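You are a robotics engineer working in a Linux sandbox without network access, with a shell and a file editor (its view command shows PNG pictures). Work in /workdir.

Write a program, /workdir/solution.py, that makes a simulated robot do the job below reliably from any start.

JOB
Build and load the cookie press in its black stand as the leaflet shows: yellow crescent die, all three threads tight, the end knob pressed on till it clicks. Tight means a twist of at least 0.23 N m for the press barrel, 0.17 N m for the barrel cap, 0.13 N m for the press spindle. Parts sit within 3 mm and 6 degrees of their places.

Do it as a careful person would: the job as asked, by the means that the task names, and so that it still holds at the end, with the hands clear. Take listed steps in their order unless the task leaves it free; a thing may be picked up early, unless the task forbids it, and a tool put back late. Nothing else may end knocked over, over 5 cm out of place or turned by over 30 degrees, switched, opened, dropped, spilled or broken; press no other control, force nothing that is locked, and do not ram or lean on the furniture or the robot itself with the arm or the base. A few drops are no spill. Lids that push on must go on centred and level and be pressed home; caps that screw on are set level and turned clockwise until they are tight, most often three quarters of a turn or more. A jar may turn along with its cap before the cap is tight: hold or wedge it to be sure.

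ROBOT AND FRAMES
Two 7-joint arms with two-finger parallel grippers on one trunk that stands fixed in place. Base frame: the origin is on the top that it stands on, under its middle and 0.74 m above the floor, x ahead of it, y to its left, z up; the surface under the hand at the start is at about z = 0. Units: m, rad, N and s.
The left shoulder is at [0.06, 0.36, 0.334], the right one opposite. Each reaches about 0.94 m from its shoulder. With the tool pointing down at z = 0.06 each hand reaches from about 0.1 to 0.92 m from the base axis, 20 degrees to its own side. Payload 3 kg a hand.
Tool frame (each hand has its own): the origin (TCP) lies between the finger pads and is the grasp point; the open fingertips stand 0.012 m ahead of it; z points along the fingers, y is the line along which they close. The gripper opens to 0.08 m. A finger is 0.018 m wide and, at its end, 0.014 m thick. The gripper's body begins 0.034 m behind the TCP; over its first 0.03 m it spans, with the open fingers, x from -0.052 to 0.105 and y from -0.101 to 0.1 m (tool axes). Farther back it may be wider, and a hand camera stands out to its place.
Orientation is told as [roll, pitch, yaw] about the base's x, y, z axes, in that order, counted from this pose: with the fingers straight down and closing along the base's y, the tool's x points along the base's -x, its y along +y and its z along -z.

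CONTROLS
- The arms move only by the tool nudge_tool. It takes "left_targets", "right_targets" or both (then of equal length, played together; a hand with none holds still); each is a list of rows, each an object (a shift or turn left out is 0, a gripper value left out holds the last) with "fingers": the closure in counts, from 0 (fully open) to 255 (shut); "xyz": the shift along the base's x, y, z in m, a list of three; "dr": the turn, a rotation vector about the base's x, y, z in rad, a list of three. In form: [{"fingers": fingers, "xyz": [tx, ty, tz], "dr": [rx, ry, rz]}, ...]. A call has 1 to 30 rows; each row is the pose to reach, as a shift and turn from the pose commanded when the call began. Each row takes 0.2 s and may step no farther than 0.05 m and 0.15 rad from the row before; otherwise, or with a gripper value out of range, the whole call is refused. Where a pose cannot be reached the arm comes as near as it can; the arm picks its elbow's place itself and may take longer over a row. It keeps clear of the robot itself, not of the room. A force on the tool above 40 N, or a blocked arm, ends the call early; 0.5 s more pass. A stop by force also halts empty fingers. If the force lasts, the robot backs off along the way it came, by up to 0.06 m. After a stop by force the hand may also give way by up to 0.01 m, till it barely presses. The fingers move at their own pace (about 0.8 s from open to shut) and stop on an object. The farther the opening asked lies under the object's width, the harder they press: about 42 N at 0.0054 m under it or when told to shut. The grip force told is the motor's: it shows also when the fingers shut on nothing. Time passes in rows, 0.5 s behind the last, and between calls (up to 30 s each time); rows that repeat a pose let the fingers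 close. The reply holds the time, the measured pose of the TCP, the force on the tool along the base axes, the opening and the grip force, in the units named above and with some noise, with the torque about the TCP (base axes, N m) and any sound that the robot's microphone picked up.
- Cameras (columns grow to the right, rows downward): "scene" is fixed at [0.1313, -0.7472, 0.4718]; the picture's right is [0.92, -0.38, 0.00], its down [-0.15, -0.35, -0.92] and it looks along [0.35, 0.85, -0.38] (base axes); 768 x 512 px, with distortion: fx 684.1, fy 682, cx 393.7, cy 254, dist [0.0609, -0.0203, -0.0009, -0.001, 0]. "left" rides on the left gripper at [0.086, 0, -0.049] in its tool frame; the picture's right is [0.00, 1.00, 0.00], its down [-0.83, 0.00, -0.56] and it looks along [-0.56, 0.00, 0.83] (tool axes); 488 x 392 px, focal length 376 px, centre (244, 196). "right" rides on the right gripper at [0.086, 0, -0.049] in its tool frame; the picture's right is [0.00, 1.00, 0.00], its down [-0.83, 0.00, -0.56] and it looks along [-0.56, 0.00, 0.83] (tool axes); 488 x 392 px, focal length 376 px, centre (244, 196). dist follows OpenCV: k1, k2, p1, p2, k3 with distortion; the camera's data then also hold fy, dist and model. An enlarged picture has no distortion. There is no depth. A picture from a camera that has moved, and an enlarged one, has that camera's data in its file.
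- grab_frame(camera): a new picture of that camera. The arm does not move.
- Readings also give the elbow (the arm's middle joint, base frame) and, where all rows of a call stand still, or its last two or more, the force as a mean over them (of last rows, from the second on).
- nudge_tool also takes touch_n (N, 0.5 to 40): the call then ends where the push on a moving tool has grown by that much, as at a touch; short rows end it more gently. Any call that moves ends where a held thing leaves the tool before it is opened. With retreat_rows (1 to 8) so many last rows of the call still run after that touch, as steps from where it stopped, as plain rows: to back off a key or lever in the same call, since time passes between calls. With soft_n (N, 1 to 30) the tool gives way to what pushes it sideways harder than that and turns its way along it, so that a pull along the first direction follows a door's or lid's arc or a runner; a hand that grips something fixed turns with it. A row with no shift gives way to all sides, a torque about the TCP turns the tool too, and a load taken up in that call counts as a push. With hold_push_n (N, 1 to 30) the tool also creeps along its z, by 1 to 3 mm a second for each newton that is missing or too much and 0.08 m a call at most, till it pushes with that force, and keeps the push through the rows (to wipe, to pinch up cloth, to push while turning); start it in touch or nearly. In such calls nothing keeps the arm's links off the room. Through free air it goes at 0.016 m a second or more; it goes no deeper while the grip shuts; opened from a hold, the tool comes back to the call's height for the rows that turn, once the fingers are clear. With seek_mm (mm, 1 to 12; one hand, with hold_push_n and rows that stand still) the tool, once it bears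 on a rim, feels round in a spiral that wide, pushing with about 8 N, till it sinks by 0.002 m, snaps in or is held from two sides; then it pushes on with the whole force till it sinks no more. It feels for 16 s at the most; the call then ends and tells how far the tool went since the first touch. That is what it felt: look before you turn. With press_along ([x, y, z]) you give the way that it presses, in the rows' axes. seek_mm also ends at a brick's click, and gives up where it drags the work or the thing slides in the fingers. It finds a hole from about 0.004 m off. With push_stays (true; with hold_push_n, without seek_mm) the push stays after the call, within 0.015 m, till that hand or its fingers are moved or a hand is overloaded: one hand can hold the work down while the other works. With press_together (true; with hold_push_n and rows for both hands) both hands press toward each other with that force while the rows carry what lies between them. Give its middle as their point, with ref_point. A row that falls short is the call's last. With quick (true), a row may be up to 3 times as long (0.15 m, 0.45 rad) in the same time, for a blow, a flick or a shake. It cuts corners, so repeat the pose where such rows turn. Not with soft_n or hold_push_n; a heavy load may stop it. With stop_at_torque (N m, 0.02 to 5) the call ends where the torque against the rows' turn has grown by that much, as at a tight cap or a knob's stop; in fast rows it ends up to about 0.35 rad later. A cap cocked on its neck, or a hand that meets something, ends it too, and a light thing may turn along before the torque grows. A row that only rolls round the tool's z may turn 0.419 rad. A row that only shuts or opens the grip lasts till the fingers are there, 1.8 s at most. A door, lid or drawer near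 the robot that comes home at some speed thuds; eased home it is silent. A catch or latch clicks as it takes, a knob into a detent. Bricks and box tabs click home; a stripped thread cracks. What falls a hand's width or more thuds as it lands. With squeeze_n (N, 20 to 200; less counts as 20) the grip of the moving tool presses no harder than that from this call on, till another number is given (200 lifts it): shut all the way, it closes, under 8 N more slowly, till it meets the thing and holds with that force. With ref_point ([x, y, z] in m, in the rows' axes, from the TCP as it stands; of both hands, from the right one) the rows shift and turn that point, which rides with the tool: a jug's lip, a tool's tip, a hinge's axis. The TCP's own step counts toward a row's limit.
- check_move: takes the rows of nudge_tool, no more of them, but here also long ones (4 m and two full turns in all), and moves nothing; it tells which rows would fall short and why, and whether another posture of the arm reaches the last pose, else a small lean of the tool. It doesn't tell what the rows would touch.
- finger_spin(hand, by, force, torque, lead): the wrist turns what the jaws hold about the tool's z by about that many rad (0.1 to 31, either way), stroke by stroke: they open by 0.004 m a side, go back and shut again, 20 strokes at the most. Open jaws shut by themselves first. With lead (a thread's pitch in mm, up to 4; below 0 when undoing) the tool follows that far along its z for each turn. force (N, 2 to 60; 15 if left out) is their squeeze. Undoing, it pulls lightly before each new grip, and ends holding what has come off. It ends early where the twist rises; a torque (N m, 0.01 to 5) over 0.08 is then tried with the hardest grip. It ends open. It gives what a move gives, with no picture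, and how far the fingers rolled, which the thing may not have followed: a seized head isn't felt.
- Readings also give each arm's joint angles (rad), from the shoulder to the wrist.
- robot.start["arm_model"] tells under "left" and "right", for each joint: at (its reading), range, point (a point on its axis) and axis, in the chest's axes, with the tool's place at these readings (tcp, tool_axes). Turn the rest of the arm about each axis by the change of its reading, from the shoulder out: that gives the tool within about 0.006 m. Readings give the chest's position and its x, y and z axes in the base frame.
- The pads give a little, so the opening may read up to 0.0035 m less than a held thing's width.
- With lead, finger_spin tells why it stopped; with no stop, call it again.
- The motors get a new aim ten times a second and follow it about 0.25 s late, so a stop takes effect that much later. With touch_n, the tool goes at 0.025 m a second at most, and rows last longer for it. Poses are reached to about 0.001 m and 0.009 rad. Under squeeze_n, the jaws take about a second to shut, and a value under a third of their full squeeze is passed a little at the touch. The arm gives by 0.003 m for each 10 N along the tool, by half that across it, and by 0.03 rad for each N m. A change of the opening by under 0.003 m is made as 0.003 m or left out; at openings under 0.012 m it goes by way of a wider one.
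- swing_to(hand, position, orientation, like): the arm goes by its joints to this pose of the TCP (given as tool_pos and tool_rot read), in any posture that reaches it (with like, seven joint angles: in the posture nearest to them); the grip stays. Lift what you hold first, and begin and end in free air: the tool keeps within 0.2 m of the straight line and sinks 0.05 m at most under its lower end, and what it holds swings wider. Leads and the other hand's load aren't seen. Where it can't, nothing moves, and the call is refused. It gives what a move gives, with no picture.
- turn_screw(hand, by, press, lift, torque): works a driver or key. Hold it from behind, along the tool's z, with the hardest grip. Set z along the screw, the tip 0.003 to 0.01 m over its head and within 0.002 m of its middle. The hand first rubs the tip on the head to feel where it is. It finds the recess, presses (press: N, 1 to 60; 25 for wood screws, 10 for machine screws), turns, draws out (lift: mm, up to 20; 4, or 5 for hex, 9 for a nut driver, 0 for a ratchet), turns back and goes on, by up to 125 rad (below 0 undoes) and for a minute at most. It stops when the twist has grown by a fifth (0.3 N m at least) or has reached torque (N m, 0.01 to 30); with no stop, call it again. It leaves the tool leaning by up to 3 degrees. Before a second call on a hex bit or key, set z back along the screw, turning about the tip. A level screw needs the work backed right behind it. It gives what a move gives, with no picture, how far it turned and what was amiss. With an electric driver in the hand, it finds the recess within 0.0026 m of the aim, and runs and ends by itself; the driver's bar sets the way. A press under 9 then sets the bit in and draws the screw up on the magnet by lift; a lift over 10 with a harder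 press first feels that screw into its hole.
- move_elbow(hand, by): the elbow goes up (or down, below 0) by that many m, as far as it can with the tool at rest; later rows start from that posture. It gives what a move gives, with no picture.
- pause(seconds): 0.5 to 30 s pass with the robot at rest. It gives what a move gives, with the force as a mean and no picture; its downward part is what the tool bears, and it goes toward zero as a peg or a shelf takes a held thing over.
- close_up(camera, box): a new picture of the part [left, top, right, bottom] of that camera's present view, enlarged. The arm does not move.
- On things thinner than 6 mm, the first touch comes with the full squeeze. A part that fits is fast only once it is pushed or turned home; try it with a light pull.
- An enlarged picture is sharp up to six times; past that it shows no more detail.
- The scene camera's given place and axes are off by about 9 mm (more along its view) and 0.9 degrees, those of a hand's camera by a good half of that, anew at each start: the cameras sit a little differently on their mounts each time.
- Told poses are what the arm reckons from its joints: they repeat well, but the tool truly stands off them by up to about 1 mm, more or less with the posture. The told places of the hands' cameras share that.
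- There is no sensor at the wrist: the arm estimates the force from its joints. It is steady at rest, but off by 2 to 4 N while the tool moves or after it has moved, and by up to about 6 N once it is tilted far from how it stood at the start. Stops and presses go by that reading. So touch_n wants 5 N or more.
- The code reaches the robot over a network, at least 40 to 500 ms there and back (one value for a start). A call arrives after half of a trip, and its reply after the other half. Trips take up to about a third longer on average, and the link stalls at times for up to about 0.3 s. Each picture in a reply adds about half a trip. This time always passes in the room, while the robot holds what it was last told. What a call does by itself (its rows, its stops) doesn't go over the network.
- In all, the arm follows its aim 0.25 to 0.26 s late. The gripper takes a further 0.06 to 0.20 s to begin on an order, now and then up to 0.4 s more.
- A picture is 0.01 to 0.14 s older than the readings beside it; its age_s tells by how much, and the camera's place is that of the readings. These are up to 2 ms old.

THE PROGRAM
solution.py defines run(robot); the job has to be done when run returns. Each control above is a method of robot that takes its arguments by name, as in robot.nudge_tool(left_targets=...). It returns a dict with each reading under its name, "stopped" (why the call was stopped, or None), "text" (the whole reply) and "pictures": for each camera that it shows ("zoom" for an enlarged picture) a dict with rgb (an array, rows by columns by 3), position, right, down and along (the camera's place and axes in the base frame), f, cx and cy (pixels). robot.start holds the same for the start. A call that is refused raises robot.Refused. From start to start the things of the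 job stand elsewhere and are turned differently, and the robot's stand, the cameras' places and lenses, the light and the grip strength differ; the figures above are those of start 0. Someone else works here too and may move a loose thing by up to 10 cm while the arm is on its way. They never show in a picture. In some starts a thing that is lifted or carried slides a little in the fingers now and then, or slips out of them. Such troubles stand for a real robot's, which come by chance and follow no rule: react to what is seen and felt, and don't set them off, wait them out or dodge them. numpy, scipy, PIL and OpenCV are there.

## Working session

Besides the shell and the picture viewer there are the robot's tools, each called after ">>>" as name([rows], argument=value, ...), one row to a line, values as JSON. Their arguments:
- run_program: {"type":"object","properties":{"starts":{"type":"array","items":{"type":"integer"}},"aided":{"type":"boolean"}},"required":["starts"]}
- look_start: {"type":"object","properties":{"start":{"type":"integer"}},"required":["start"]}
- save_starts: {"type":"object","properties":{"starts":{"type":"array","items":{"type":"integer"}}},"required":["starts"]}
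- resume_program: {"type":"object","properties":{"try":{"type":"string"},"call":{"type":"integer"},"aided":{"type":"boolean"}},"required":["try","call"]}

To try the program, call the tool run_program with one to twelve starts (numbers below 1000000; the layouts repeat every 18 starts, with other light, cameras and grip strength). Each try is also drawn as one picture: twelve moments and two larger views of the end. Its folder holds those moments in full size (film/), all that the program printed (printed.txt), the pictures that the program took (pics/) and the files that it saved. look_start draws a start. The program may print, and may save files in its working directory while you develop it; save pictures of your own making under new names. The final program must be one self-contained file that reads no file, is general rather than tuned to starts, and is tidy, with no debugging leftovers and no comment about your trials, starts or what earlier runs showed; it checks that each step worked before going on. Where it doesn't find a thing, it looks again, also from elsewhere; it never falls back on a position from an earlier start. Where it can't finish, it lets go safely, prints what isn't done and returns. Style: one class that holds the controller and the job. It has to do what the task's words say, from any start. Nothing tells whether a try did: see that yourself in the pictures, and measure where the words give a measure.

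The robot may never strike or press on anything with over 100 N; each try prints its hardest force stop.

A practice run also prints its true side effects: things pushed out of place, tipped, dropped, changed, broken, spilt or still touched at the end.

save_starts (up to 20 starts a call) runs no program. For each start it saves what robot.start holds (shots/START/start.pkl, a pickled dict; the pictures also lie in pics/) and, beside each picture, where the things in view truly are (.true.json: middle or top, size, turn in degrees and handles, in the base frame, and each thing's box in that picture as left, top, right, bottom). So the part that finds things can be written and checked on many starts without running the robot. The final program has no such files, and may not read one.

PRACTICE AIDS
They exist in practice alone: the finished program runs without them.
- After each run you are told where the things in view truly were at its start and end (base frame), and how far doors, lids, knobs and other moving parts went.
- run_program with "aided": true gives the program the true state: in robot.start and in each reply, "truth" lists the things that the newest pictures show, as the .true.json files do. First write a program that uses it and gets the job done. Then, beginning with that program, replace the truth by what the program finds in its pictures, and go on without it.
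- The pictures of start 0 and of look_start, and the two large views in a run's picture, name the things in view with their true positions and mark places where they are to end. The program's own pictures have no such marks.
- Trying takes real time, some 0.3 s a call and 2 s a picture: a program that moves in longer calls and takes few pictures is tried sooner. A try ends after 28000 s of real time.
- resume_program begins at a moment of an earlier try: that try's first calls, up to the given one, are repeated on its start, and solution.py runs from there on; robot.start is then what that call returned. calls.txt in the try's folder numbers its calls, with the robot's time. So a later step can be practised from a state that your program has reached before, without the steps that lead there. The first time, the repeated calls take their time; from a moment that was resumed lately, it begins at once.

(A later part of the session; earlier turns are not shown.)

View /workdir/m0.png

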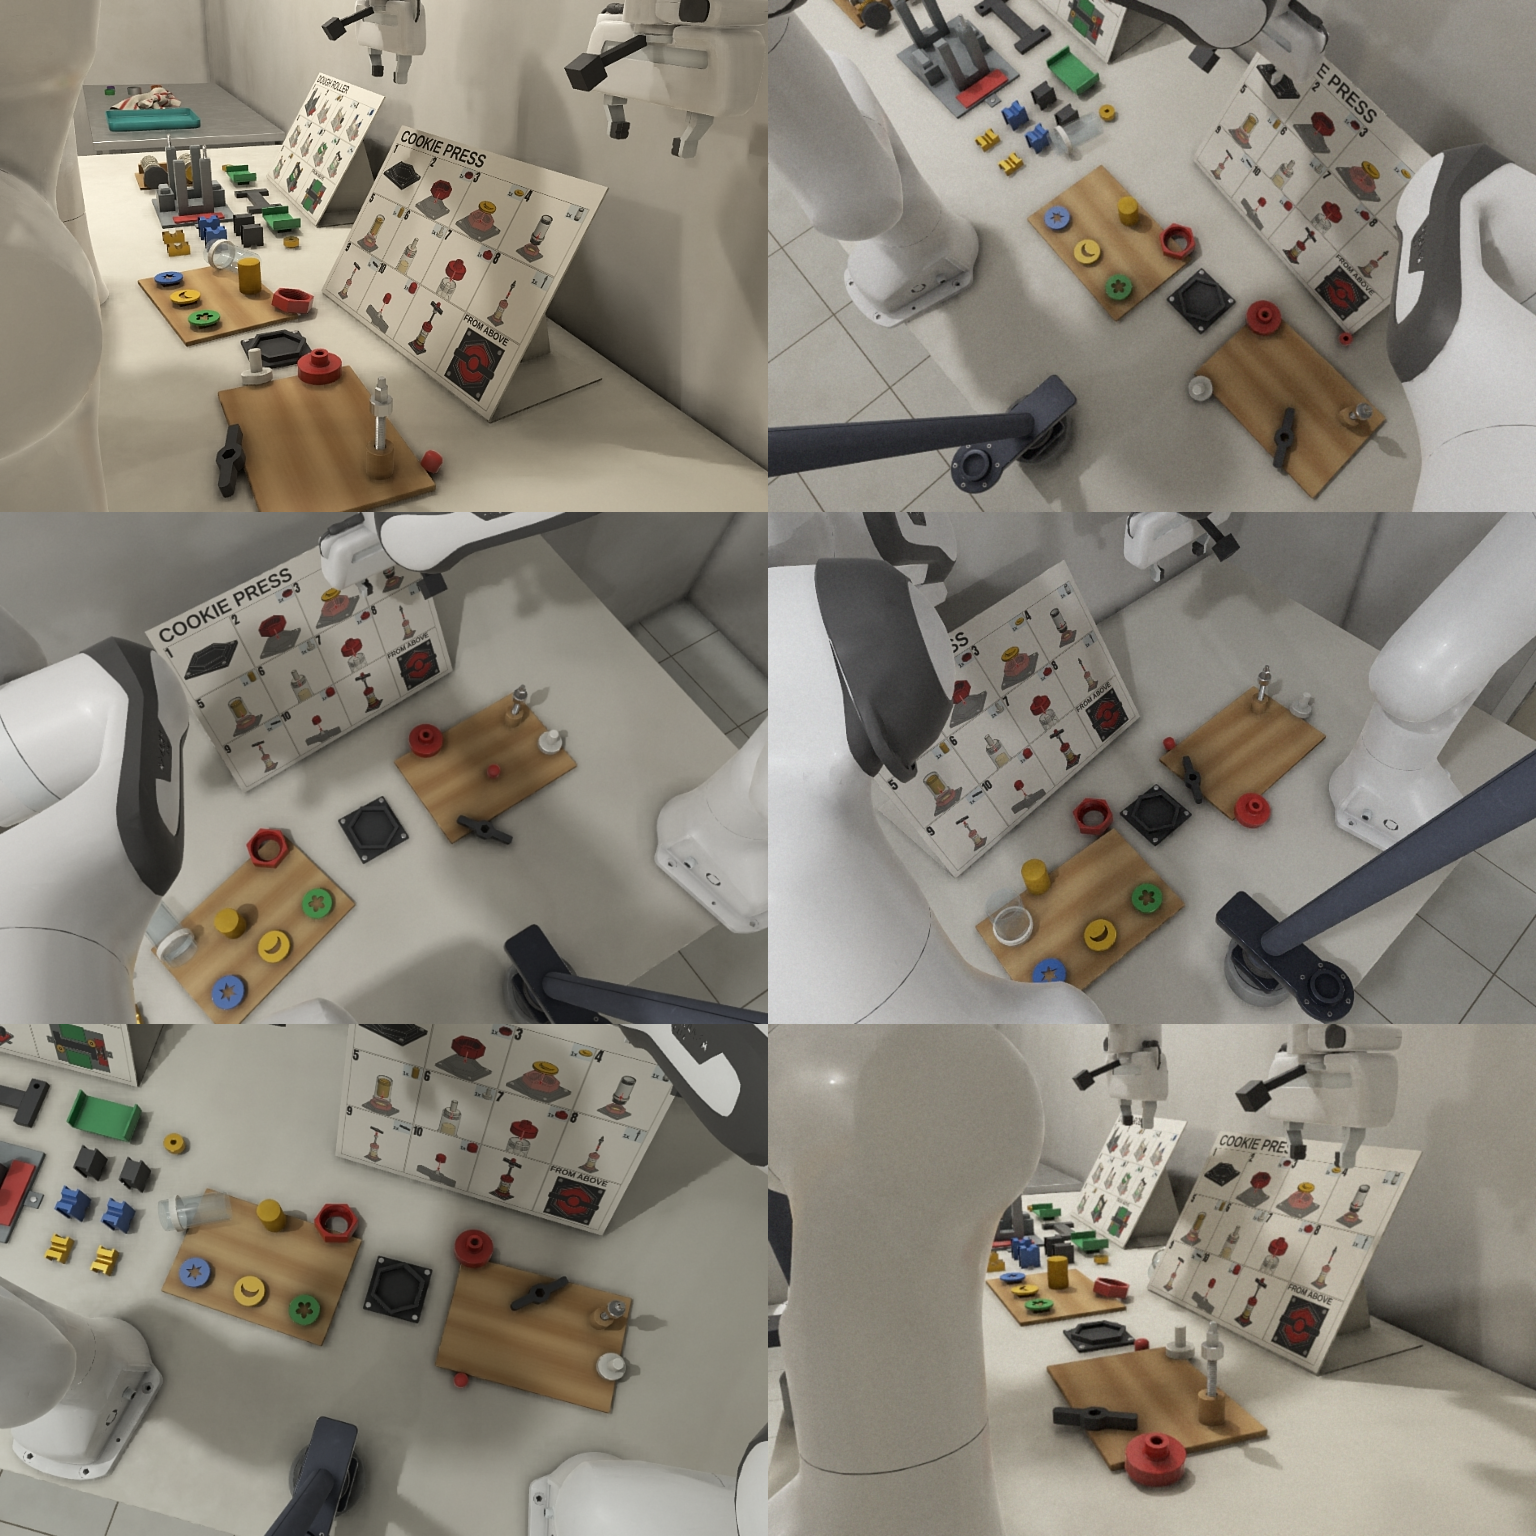

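View /workdir/m1.png

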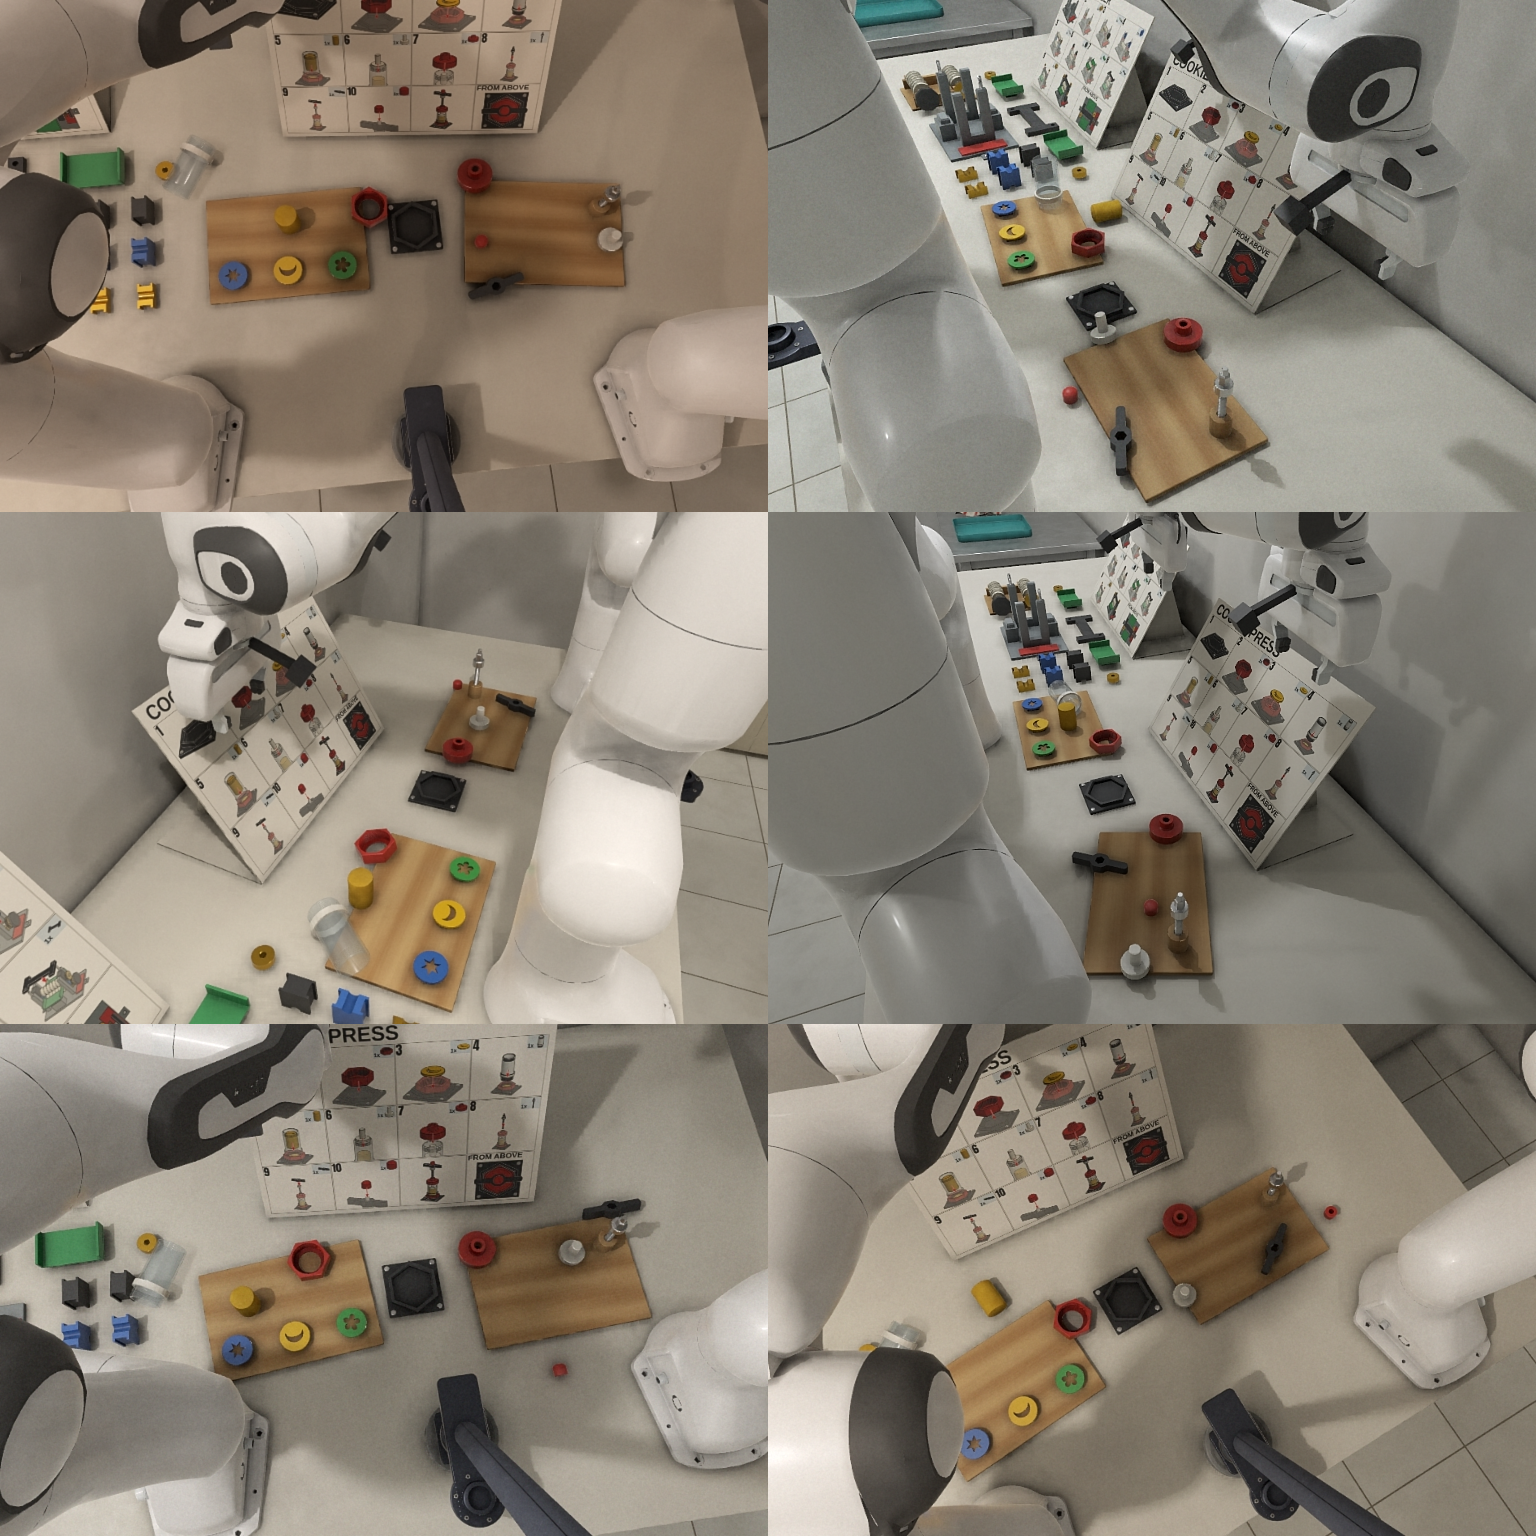

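View /workdir/m2.png

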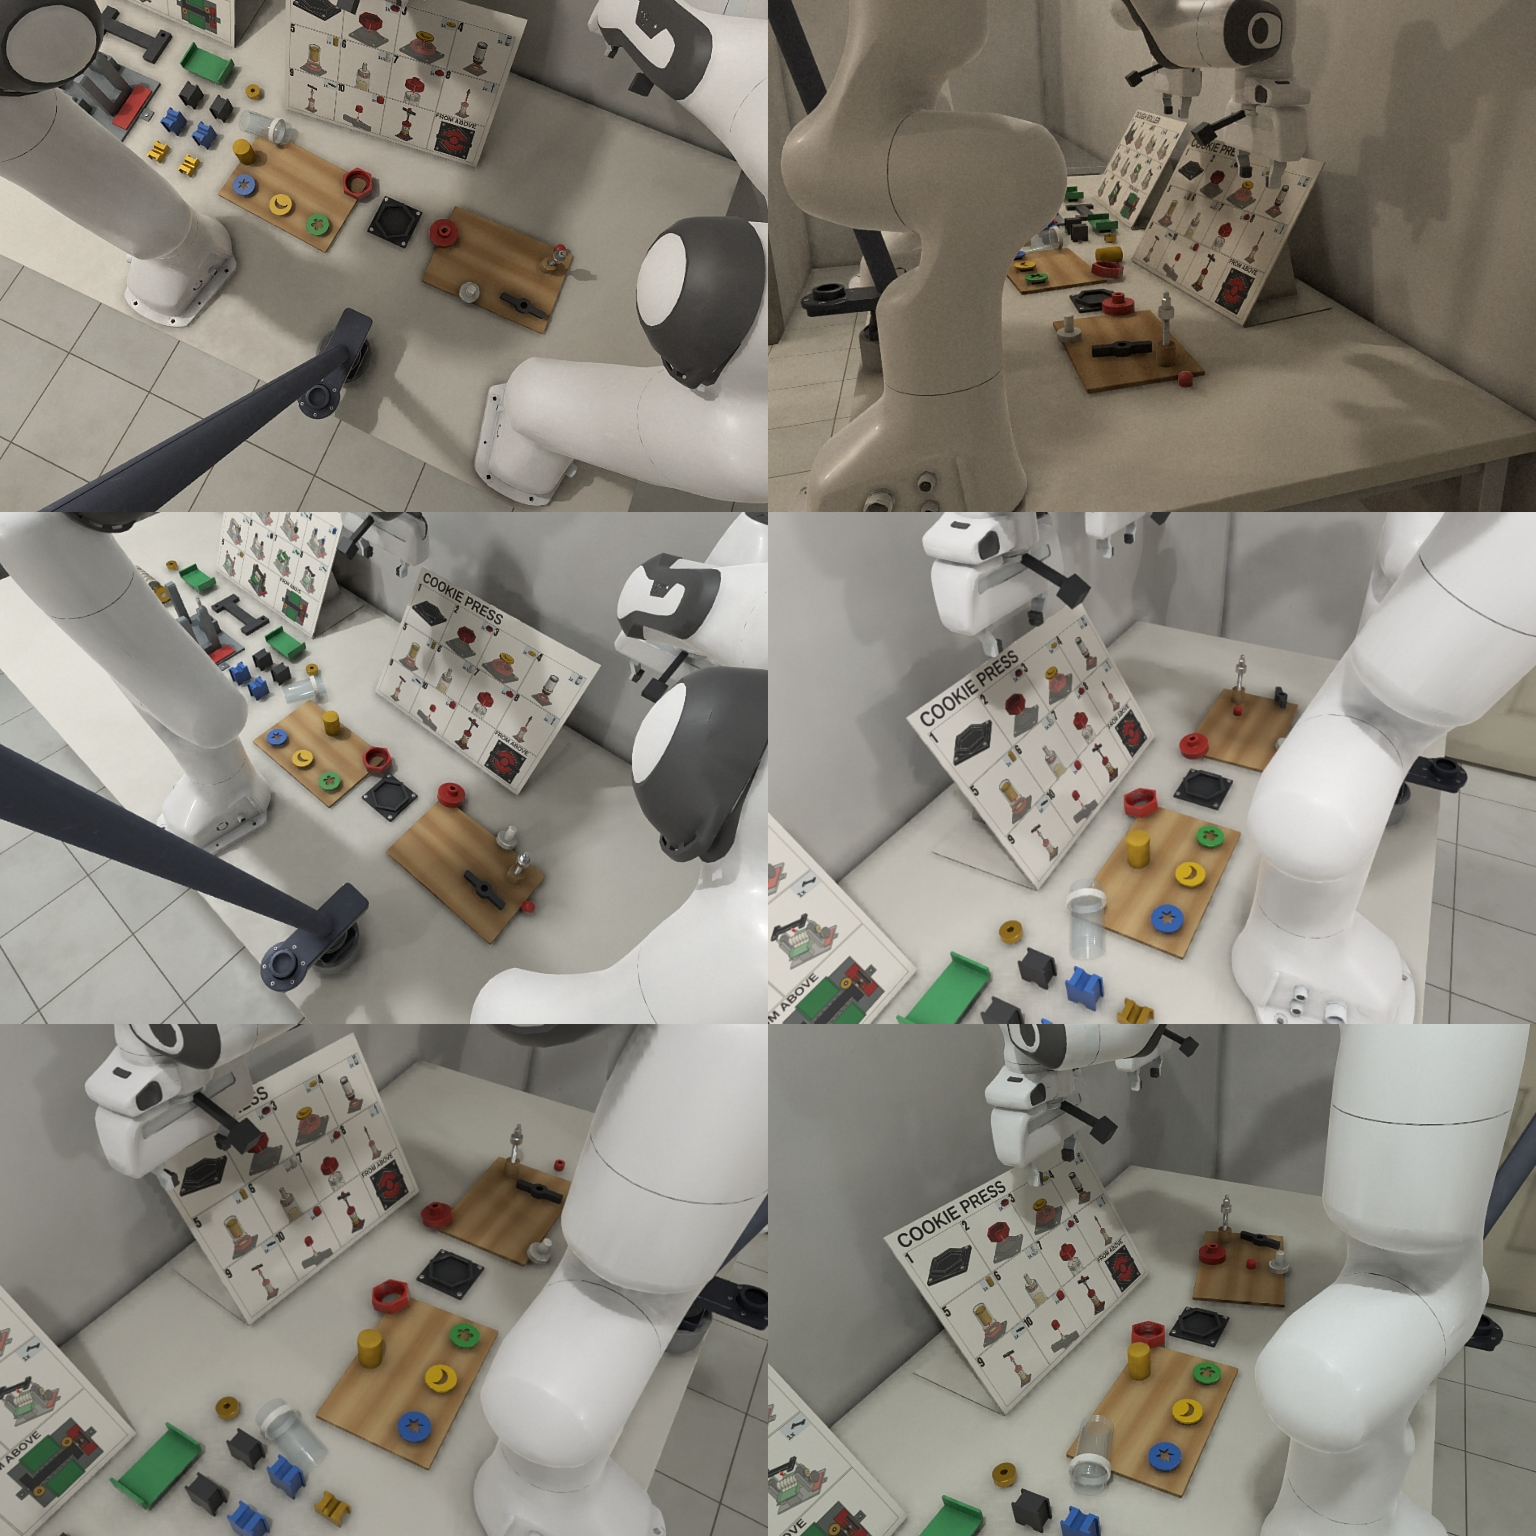

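```bash
mkdir -p /workdir/dev && cd /workdir && cat > dev/base.py <<'EOF'
import numpy as np, cv2, json
from scipy.spatial.transform import Rotation as Rot
R0 = np.diag([-1., 1., -1.])
def rpy2R(r): return Rot.from_euler('xyz', r).as_matrix() @ R0
def R2rpy(R): return Rot.from_matrix(R @ R0.T).as_euler('xyz')
def rv(v): return Rot.from_rotvec(v).as_matrix()
class B:
    def __init__(s, robot):
        s.r = robot; s.last = robot.start
        s.cmd = {h: (np.array(robot.start[h+'_tool_pos']), rpy2R(robot.start[h+'_tool_rot'])) for h in ('left','right')}
    def pose(s, h): return np.array(s.last[h+'_tool_pos']), rpy2R(s.last[h+'_tool_rot'])
    def go(s, h, p=None, R=None, fingers=None, step=0.04, turn=0.12, **kw):
        p0, Ra = s.cmd[h]
        p = p0 if p is None else np.array(p, float); R = Ra if R is None else R
        d = p - p0; w = Rot.from_matrix(R @ Ra.T).as_rotvec()
        n = int(max(1, np.ceil(np.linalg.norm(d)/step), np.ceil(np.linalg.norm(w)/turn)))
        done = 0
        while done < n:
            m = min(30, n-done)
            rows = [dict(xyz=list(d*(i+1)/n), dr=list(w*(i+1)/n)) for i in range(m)]
            if fingers is not None:
                for r in rows: r['fingers'] = fingers
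            s.last = s.r.nudge_tool(**{h+'_targets': rows}, **kw)
            done += m
            if s.last['stopped']:
                print('STOP', s.last['stopped']); s.cmd[h] = s.pose(h); return s.last
        s.cmd[h] = (p, R)
        return s.last
EOF
cat dev/base.py > solution.py; cat >> solution.py <<'EOF'
def run(robot):
    b = B(robot)
    print(robot.start.get('truth'))
    r = b.go('right', [0.45,-0.15,0.40])
    print(r['text']); print(r.keys(), r['pictures'].keys())
    r = b.go('right', [0.34,0.0,0.30], rpy2R([0,-0.45,0]))
    print(r['text'])
    r = robot.grab_frame(camera='right')
    print(r['text'])
    for j in range(3):
        for i in range(3):
            r = robot.close_up(camera='right', box=[i*155,j*122,i*155+178,j*122+148])
    print(r['text']); print({k:v for k,v in r['pictures']['zoom'].items() if k!='rgb'}, r['pictures']['zoom']['rgb'].shape)
EOF
```

```text
(no output)
```

>>> run_program(starts=[2], aided=true)

```text
start 2: the program ran to its end; ended at 6 s after 12 calls; force stops 0; side effects: none; picture: runs/002_start2/film.png
truly, at the start (base frame, m): nose ring middle [0.381, 0.237, 0.018], turned 143.0 degrees; crescent die middle [0.243, 0.293, 0.018], turned -74.0 degrees; dough log middle [0.3, 0.331, 0.034], turned 92.0 degrees; press piston middle [0.308, -0.245, 0.028], turned -141.0 degrees; cross handle middle [0.237, -0.067, 0.013], turned 37.0 degrees; press barrel middle [0.337, 0.416, 0.031], turned -52.0 degrees; barrel cap middle [0.417, -0.071, 0.023], turned 107.0 degrees; press spindle middle [0.377, -0.219, 0.063], turned -88.0 degrees; end knob middle [0.313, -0.136, 0.017], turned -68.0 degrees; cookie press leaflet middle [0.599, 0.027, 0.133], turned -87.0 degrees; thumb nut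 middle [0.46, 0.47, 0.008], turned -90.0 degrees; upper bearing block middle [0.393, 0.505, 0.019], turned -90.0 degrees; spindle board middle [0.335, -0.135, 0.019], turned -88.0 degrees; die board middle [0.287, 0.306, 0.008], turned -74.0 degrees; star die middle [0.22, 0.375, 0.018], turned -74.0 degrees; flower die middle [0.267, 0.211, 0.018], turned -74.0 degrees
truly, at the end (base frame, m): nose ring middle [0.381, 0.237, 0.018], turned 143.0 degrees; crescent die middle [0.243, 0.293, 0.018], turned -74.0 degrees; dough log middle [0.3, 0.331, 0.034], turned 92.0 degrees; cross handle middle [0.237, -0.067, 0.013], turned 37.0 degrees; press barrel middle [0.337, 0.416, 0.031], turned -52.0 degrees; barrel cap middle [0.417, -0.071, 0.023], turned 107.0 degrees; end knob middle [0.313, -0.136, 0.017], turned -68.0 degrees; spindle board middle [0.335, -0.135, 0.019], turned -88.0 degrees; cookie press leaflet middle [0.599, 0.027, 0.133], turned -87.0 degrees; thumb nut middle [0.46, 0.47, 0.008], turned -90.0 degrees; upper bearing block middle [0.393, 0.505, 0.019], turned -90.0 degrees; die board middle [0.287, 0.306, 0.008], turned -74.0 degrees; flower die middle [0.267, 0.211, 0.018], turned -74.0 degrees; star die middle [0.22, 0.375, 0.018], turned -74.0 degrees; upper bearing block middle [0.393, 0.575, 0.019], turned -90.0 degrees; dough chute middle [0.47, 0.58, 0.017], turned -90.0 degrees
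 'tilt': 0, 'foot_top_z': [0.016, 0.02]}, {'name': 'flower die', 'centre': [0.267, 0.211, 0.018], 'size': [0.044, 0.044, 0.004], 'yaw': -74.0, 'tilt': 0, 'foot_top_z': [0.016, 0.02]}]
clock: 1.6
left_tool_pos: [0.4349, 0.3526, 0.3248]
left_tool_rot: [0.0, 0.002, 0.0]
left_wrist_force: [0.1, -0.3, 0.5]
left_ft_torque: [0.04, 0.01, -0.03]
left_opening: 0.08
left_grip_force: 0.0
left_joint angles: [0.023, -0.529, -0.002, 2.613, -0.002, 1.059, 0.021]
left_elbow: [-0.0282, 0.3621, 0.649]
right_tool_pos: [0.4497, -0.1507, 0.4002]
right_tool_rot: [0.001, -0.003, 0.0]
right_wrist_force: [0.2, -0.1, -0.2]
right_ft_torque: [0.01, -0.02, -0.06]
right_opening: 0.08
right_grip_force: 0.1
right_joint angles: [0.407, -0.365, 0.077, 2.279, 0.03, 1.223, 0.468]
right_elbow: [0.024, -0.368, 0.6591]
right joints allow a turn about the tool's z of: [1.745, -5.061]
chest position: [-0.0001, 0.0001, 0.334]
chest axes: [[1.0, -0.0001, 0.0], [0.0001, 1.0, 0.0], [0.0, 0.0, 1.0]]
dict_keys(['stopped', 'text', 'clock', 'left_tool_pos', 'left_tool_rot', 'left_wrist_force', 'left_ft_torque', 'left_opening', 'left_grip_force', 'left_joint angles', 'left_elbow', 'right_tool_pos', 'right_tool_rot', 'right_wrist_force', 'right_ft_torque', 'right_opening', 'right_grip_force', 'right_joint angles', 'right_elbow', "right joints allow a turn about the tool's z of", 'chest position', 'chest axes', 'truth', 'pictures']) dict_keys([])
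clock: 3.5
left_tool_pos: [0.4348, 0.3526, 0.3247]
left_tool_rot: [0.0, 0.002, 0.0]
left_wrist_force: [-0.2, -0.3, 0.1]
left_ft_torque: [0.03, -0.03, -0.03]
left_opening: 0.08
left_grip_force: 0.1
left_joint angles: [0.023, -0.529, -0.002, 2.613, -0.002, 1.059, 0.021]
left_elbow: [-0.0282, 0.3621, 0.649]
right_tool_pos: [0.3392, 0.0005, 0.2995]
right_tool_rot: [0.0, -0.449, 0.0]
right_wrist_force: [-0.3, -2.3, 1.8]
right_ft_torque: [0.37, -0.04, 0.13]
right_opening: 0.08
right_grip_force: 0.0
right_joint angles: [0.394, -0.403, 0.6, 2.611, -0.253, 0.628, 1.173]
right_elbow: [-0.0141, -0.3409, 0.651]
right joints allow a turn about the tool's z of: [1.745, -5.061]
chest position: [-0.0001, 0.0001, 0.334]
chest axes: [[1.0, 0.0, 0.0], [0.0, 1.0, 0.0], [0.0, 0.0, 1.0]]
taken
2.65 times; it has an f, cx and cy of its own
{'position': array([0.2393, 0.0006, 0.3073]), 'right': array([-3.0e-04,  1.0e+00,  3.2e-03]), 'down': array([ 0.5013, -0.0026,  0.8653]), 'along': array([ 0.8653,  0.0018, -0.5013]), 'f': 994.8, 'cx': -158.3, 'cy': -127.1, 'age_s': 0.036} (392, 488, 3)
```

```bash
cd /workdir && ls -R runs | head -60; cat runs/002_start2/calls.txt; cat > dev/mont.py <<'EOF'
import sys
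from PIL import Image, ImageDraw
def mont(files, out, cols=3, scale=1.0):
    ims=[Image.open(f).convert('RGB') for f in files]
    ims=[i.resize((int(i.width*scale),int(i.height*scale)),Image.LANCZOS) if scale!=1 else i for i in ims]
    w=max(i.width for i in ims); h=max(i.height for i in ims)
    W=Image.new('RGB',(w*cols,h*((len(ims)+cols-1)//cols)))
    for k,i in enumerate(ims):
        ImageDraw.Draw(i).text((2,2),files[k].split('/')[-1][:-4],fill=(0,255,255))
        W.paste(i,(w*(k%cols),h*(k//cols)))
    W.save(out)
if __name__=='__main__':
    mont(sys.argv[4:], sys.argv[1], int(sys.argv[2]), float(sys.argv[3]))
EOF
python3 dev/mont.py m.png 3 1 runs/002_start2/pics/*zoom*.png
```

```text
runs:
002_start2

runs/002_start2:
calls.txt
film
film.png
pics
printed.txt
solution.py

runs/002_start2/film:
00_0s.png
01_0s.png
02_0s.png
03_5s.png
04_5s.png
05_5s.png
06_5s.png
07_5s.png
08_5s.png
09_6s.png
10_6s.png
11_6s.png

runs/002_start2/pics:
000_left.json
000_left.png
000_right.json
000_right.png
000_scene.json
000_scene.png
003_right.json
003_right.png
004_zoom.json
004_zoom.png
005_zoom.json
005_zoom.png
006_zoom.json
006_zoom.png
007_zoom.json
007_zoom.png
008_zoom.json
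008_zoom.png
010_zoom.json
010_zoom.png
011_zoom.json
011_zoom.png
012_zoom.json
012_zoom.png
013_zoom.json
013_zoom.png
1 1.6 s nudge_tool
2 3.5 s nudge_tool
3 3.7 s grab_frame
4 3.9 s close_up
5 4.2 s close_up
6 4.5 s close_up
7 4.8 s close_up
8 5.0 s close_up
9 5.3 s close_up
10 5.6 s close_up
11 5.9 s close_up
12 6.1 s close_up
```

View /workdir/m.png

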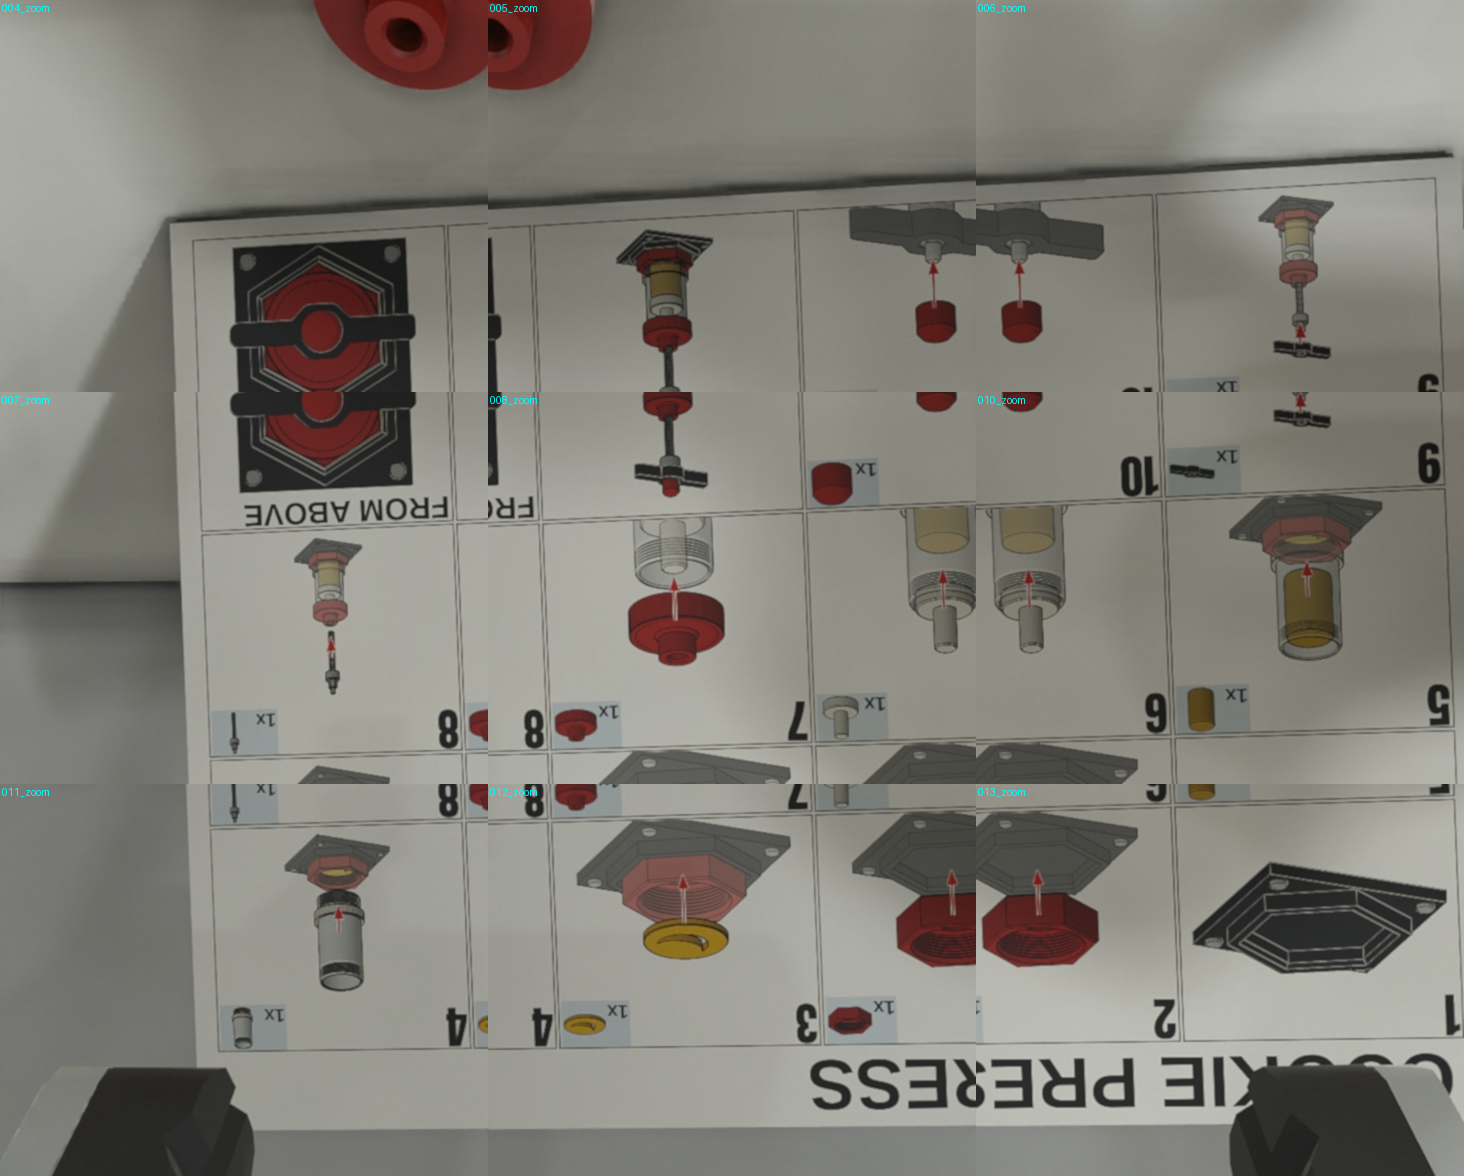

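```bash
cd /workdir && cat >> dev/base.py <<'EOF'
    def zoom(s, h, P, size, pic=None):
        p, R = s.pose(h)
        c = p + R @ np.array([0.086,0,-0.049])
        ax = R @ np.array([[0,1,0],[-0.8265,0,-0.563],[-0.563,0,0.8265]]).T
        q = ax.T @ (np.array(P)-c)
        u, v = 244+375.6*q[0]/q[2], 196+375.6*q[1]/q[2]
        w = max(375.6*size/q[2]/2, 33)
        box = [u-w*1.245, v-w, u+w*1.245, v+w]
        box = [int(np.clip(x,0,m)) for x,m in zip(box,[488,392,488,392])]
        return s.r.close_up(camera=h, box=box)
    def view(s, h, P, dist, pitch, yaw=0):
        R = rpy2R([0,pitch,yaw])
        al = R @ np.array([-0.563,0,0.8265])
        c = np.array(P) - al*dist
        return s.go(h, c - R @ np.array([0.086,0,-0.049]), R)
EOF
cat dev/base.py > solution.py; cat >> solution.py <<'EOF'
def run(robot):
    b = B(robot)
    r = b.go('right', [0.45,-0.15,0.40])
    r = b.go('right', [0.34,0.0,0.30], rpy2R([0,-0.45,0]))
    for (u,v) in [(118,122),(243,122),(353,100),(122,210),(226,218),(343,213),(443,212),(123,283),(228,284),(345,286)]:
        r = robot.close_up(camera='right', box=[u-50,v-40,min(u+50,488),v+40])
    T = {t['name']:t for t in robot.start['truth']}
    for n,sz in (('barrel cap',0.07),('press spindle',0.13),('end knob',0.035),('press piston',0.06),('cross handle',0.09)):
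        P = T[n]['centre']
        b.go('right', b.cmd['right'][0]*[1,1,0]+[0,0,0.25])
        r = b.view('right', P, 0.3, -0.2); print(r['right_tool_pos'], b.cmd['right'][0])
        b.zoom('right', P, sz)
        r = b.view('right', P, 0.28, 0.45); print(r['right_tool_pos'], b.cmd['right'][0])
        b.zoom('right', P, min(sz,0.08))
    b.go('right', [0.35,-0.3,0.3], rpy2R([0,0,0]))
    T['stand']={'centre':[0.335,0.075,0.01]}
    for n,sz in (('stand',0.11),('nose ring',0.07),('crescent die',0.06),('dough log',0.07),('press barrel',0.11)):
        P = T[n]['centre']
        b.go('left', b.cmd['left'][0]*[1,1,0]+[0,0,0.25])
        r = b.view('left', P, 0.3, -0.2); print(r['left_tool_pos'], b.cmd['left'][0])
        b.zoom('left', P, sz)
        r = b.view('left', P, 0.28, 0.45); print(r['left_tool_pos'], b.cmd['left'][0])
        b.zoom('left', P, sz)
    print(r['truth'])
EOF
```

```text
(no output)
```

>>> run_program(starts=[2], aided=true)

```text
start 2: the program ran to its end; ended at 61 s after 63 calls; force stops 0; side effects: none; picture: runs/003_start2/film.png
truly, at the start (base frame, m): nose ring middle [0.381, 0.237, 0.018], turned 143.0 degrees; crescent die middle [0.243, 0.293, 0.018], turned -74.0 degrees; dough log middle [0.3, 0.331, 0.034], turned 92.0 degrees; press piston middle [0.308, -0.245, 0.028], turned -141.0 degrees; cross handle middle [0.237, -0.067, 0.013], turned 37.0 degrees; press barrel middle [0.337, 0.416, 0.031], turned -52.0 degrees; barrel cap middle [0.417, -0.071, 0.023], turned 107.0 degrees; press spindle middle [0.377, -0.219, 0.063], turned -88.0 degrees; end knob middle [0.313, -0.136, 0.017], turned -68.0 degrees; cookie press leaflet middle [0.599, 0.027, 0.133], turned -87.0 degrees; thumb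 nut middle [0.46, 0.47, 0.008], turned -90.0 degrees; upper bearing block middle [0.393, 0.505, 0.019], turned -90.0 degrees; spindle board middle [0.335, -0.135, 0.019], turned -88.0 degrees; die board middle [0.287, 0.306, 0.008], turned -74.0 degrees; star die middle [0.22, 0.375, 0.018], turned -74.0 degrees; flower die middle [0.267, 0.211, 0.018], turned -74.0 degrees
truly, at the end (base frame, m): nose ring middle [0.381, 0.237, 0.018], turned 143.0 degrees; dough log middle [0.3, 0.331, 0.034], turned 92.0 degrees; press piston middle [0.308, -0.245, 0.028], turned -141.0 degrees; cross handle middle [0.237, -0.067, 0.013], turned 37.0 degrees; press barrel middle [0.337, 0.416, 0.031], turned -52.0 degrees; barrel cap middle [0.417, -0.071, 0.023], turned 107.0 degrees; press spindle middle [0.377, -0.219, 0.063], turned -88.0 degrees; end knob middle [0.313, -0.136, 0.017], turned -68.0 degrees; thumb nut middle [0.46, 0.47, 0.008], turned -90.0 degrees; upper bearing block middle [0.393, 0.505, 0.019], turned -90.0 degrees; middle bearing block middle [0.325, 0.505, 0.021], turned -90.0 degrees; die board middle [0.287, 0.306, 0.008], turned -74.0 degrees; dough chute middle [0.47, 0.58, 0.017], turned -90.0 degrees; upper bearing block middle [0.393, 0.575, 0.019], turned -90.0 degrees; middle bearing block middle [0.325, 0.575, 0.021], turned -90.0 degrees; lower bearing block middle [0.257, 0.505, 0.009], turned -90.0 degrees
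22 0.331      0.21251456]
[0.4261, 0.2805, 0.2586] [0.31483838 0.331      0.22942049]
[0.3276, 0.3658, 0.2383] [0.21622722 0.416      0.20951456]
[0.463, 0.3658, 0.2555] [0.35183838 0.416      0.22642049]
[{'name': 'nose ring', 'centre': [0.381, 0.237, 0.018], 'size': [0.056, 0.065, 0.02], 'yaw': 143.0, 'tilt': 0, 'foot_top_z': [0.008, 0.028]}, {'name': 'crescent die', 'centre': [0.243, 0.293, 0.018], 'size': [0.044, 0.044, 0.004], 'yaw': -74.0, 'tilt': 0, 'foot_top_z': [0.016, 0.02]}, {'name': 'dough log', 'centre': [0.3, 0.331, 0.034], 'size': [0.035, 0.035, 0.052], 'yaw': 92.0, 'tilt': 0, 'foot_top_z': [0.008, 0.06]}, {'name': 'press piston', 'centre': [0.308, -0.245, 0.028], 'size': [0.038, 0.038, 0.04], 'yaw': -141.0, 'tilt': 0, 'foot_top_z': [0.008, 0.048]}, {'name': 'cross handle', 'centre': [0.237, -0.067, 0.013], 'size': [0.09, 0.027, 0.014], 'yaw': 37.0, 'tilt': 9, 'foot_top_z': [-0.001, 0.028]}, {'name': 'press barrel', 'centre': [0.337, 0.416, 0.031], 'size': [0.053, 0.053, 0.095], 'yaw': -52.0, 'tilt': 97, 'foot_top_z': [-0.007, 0.069]}, {'name': 'barrel cap', 'centre': [0.417, -0.071, 0.023], 'size': [0.056, 0.056, 0.03], 'yaw': 107.0, 'tilt': 0, 'foot_top_z': [0.008, 0.038]}, {'name': 'press spindle', 'centre': [0.377, -0.219, 0.063], 'size': [0.023, 0.023, 0.11], 'yaw': -88.0, 'tilt': 0, 'foot_top_z': [0.008, 0.118]}, {'name': 'end knob', 'centre': [0.313, -0.136, 0.017], 'size': [0.02, 0.02, 0.017], 'yaw': -68.0, 'tilt': 0, 'foot_top_z': [0.008, 0.025]}, {'name': 'thumb nut', 'centre': [0.46, 0.47, 0.008], 'size': [0.03, 0.03, 0.016], 'yaw': -90.0, 'tilt': 0, 'foot_top_z': [0.0, 0.016]}, {'name': 'upper bearing block', 'centre': [0.393, 0.505, 0.019], 'size': [0.023, 0.038, 0.038], 'yaw': -90.0, 'tilt': 0, 'foot_top_z': [0.0, 0.038]}, {'name': 'middle bearing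 block', 'centre': [0.325, 0.505, 0.021], 'size': [0.023, 0.038, 0.041], 'yaw': -90.0, 'tilt': 0, 'foot_top_z': [0.0, 0.041]}, {'name': 'die board', 'centre': [0.287, 0.306, 0.008], 'size': [0.25, 0.17, 0.016], 'yaw': -74.0, 'tilt': 0, 'foot_top_z': [0.0, 0.016]}, {'name': 'dough chute', 'centre': [0.47, 0.58, 0.017], 'size': [0.092, 0.056, 0.034], 'yaw': -90.0, 'tilt': 0, 'foot_top_z': [0.0, 0.034]}, {'name': 'upper bearing block', 'centre': [0.393, 0.575, 0.019], 'size': [0.023, 0.038, 0.038], 'yaw': -90.0, 'tilt': 0, 'foot_top_z': [0.0, 0.038]}, {'name': 'star die', 'centre': [0.22, 0.375, 0.018], 'size': [0.044, 0.044, 0.004], 'yaw': -74.0, 'tilt': 0, 'foot_top_z': [0.016, 0.02]}]
```

```bash
cd /workdir && cut -c1-200 runs/003_start2/printed.txt | head -22; python3 - <<'EOF'
import glob
from PIL import Image
f=sorted(glob.glob('runs/003_start2/pics/*zoom.png'))
for x in f: Image.open(x).rotate(180).save('/tmp/'+x.split('/')[-1])
f=['/tmp/'+x.split('/')[-1] for x in f]
import sys; sys.path.insert(0,'dev')
from mont import mont
mont(f[:10],'m0.png',4); mont(f[10:20],'m1.png',4); mont(f[20:],'m2.png',4)
EOF
```

```text
[0.2962, -0.0706, 0.2016] [ 0.29622722 -0.071       0.20151456]
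[0.4318, -0.0714, 0.2189] [ 0.43183838 -0.071       0.21842049]
[0.2684, -0.2088, 0.2426] [ 0.25622722 -0.219       0.24151456]
[0.3363, -0.2085, 0.2508] [ 0.39183838 -0.219       0.25842049]
[0.2376, -0.1658, 0.2163] [ 0.19222722 -0.136       0.19551456]
[0.3734, -0.1658, 0.233] [ 0.32783838 -0.136       0.21242049]
[0.2625, -0.2513, 0.2367] [ 0.18722722 -0.245       0.20651456]
[0.3043, -0.2517, 0.2416] [ 0.32283838 -0.245       0.22342049]
[0.2087, -0.1676, 0.2419] [ 0.11622722 -0.067       0.19151456]
[0.3448, -0.1678, 0.2592] [ 0.25183838 -0.067       0.20842049]
[0.2133, 0.0757, 0.1884] [0.21422722 0.075      0.18851456]
[0.3499, 0.0752, 0.2058] [0.34983838 0.075      0.20542049]
[0.2772, 0.2058, 0.2073] [0.26022722 0.237      0.19651456]
[0.4128, 0.2053, 0.2242] [0.39583838 0.237      0.21342049]
[0.2334, 0.2425, 0.2258] [0.12222722 0.293      0.19651456]
[0.369, 0.2422, 0.2423] [0.25783838 0.293      0.21342049]
[0.2904, 0.2806, 0.2412] [0.17922722 0.331      0.21251456]
[0.4261, 0.2805, 0.2586] [0.31483838 0.331      0.22942049]
[0.3276, 0.3658, 0.2383] [0.21622722 0.416      0.20951456]
[0.463, 0.3658, 0.2555] [0.35183838 0.416      0.22642049]
[{'name': 'nose ring', 'centre': [0.381, 0.237, 0.018], 'size': [0.056, 0.065, 0.02], 'yaw': 143.0, 'tilt': 0, 'foot_top_z': [0.008, 0.028]}, {'name': 'crescent die', 'centre': [0.243, 0.293, 0.018], 
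```

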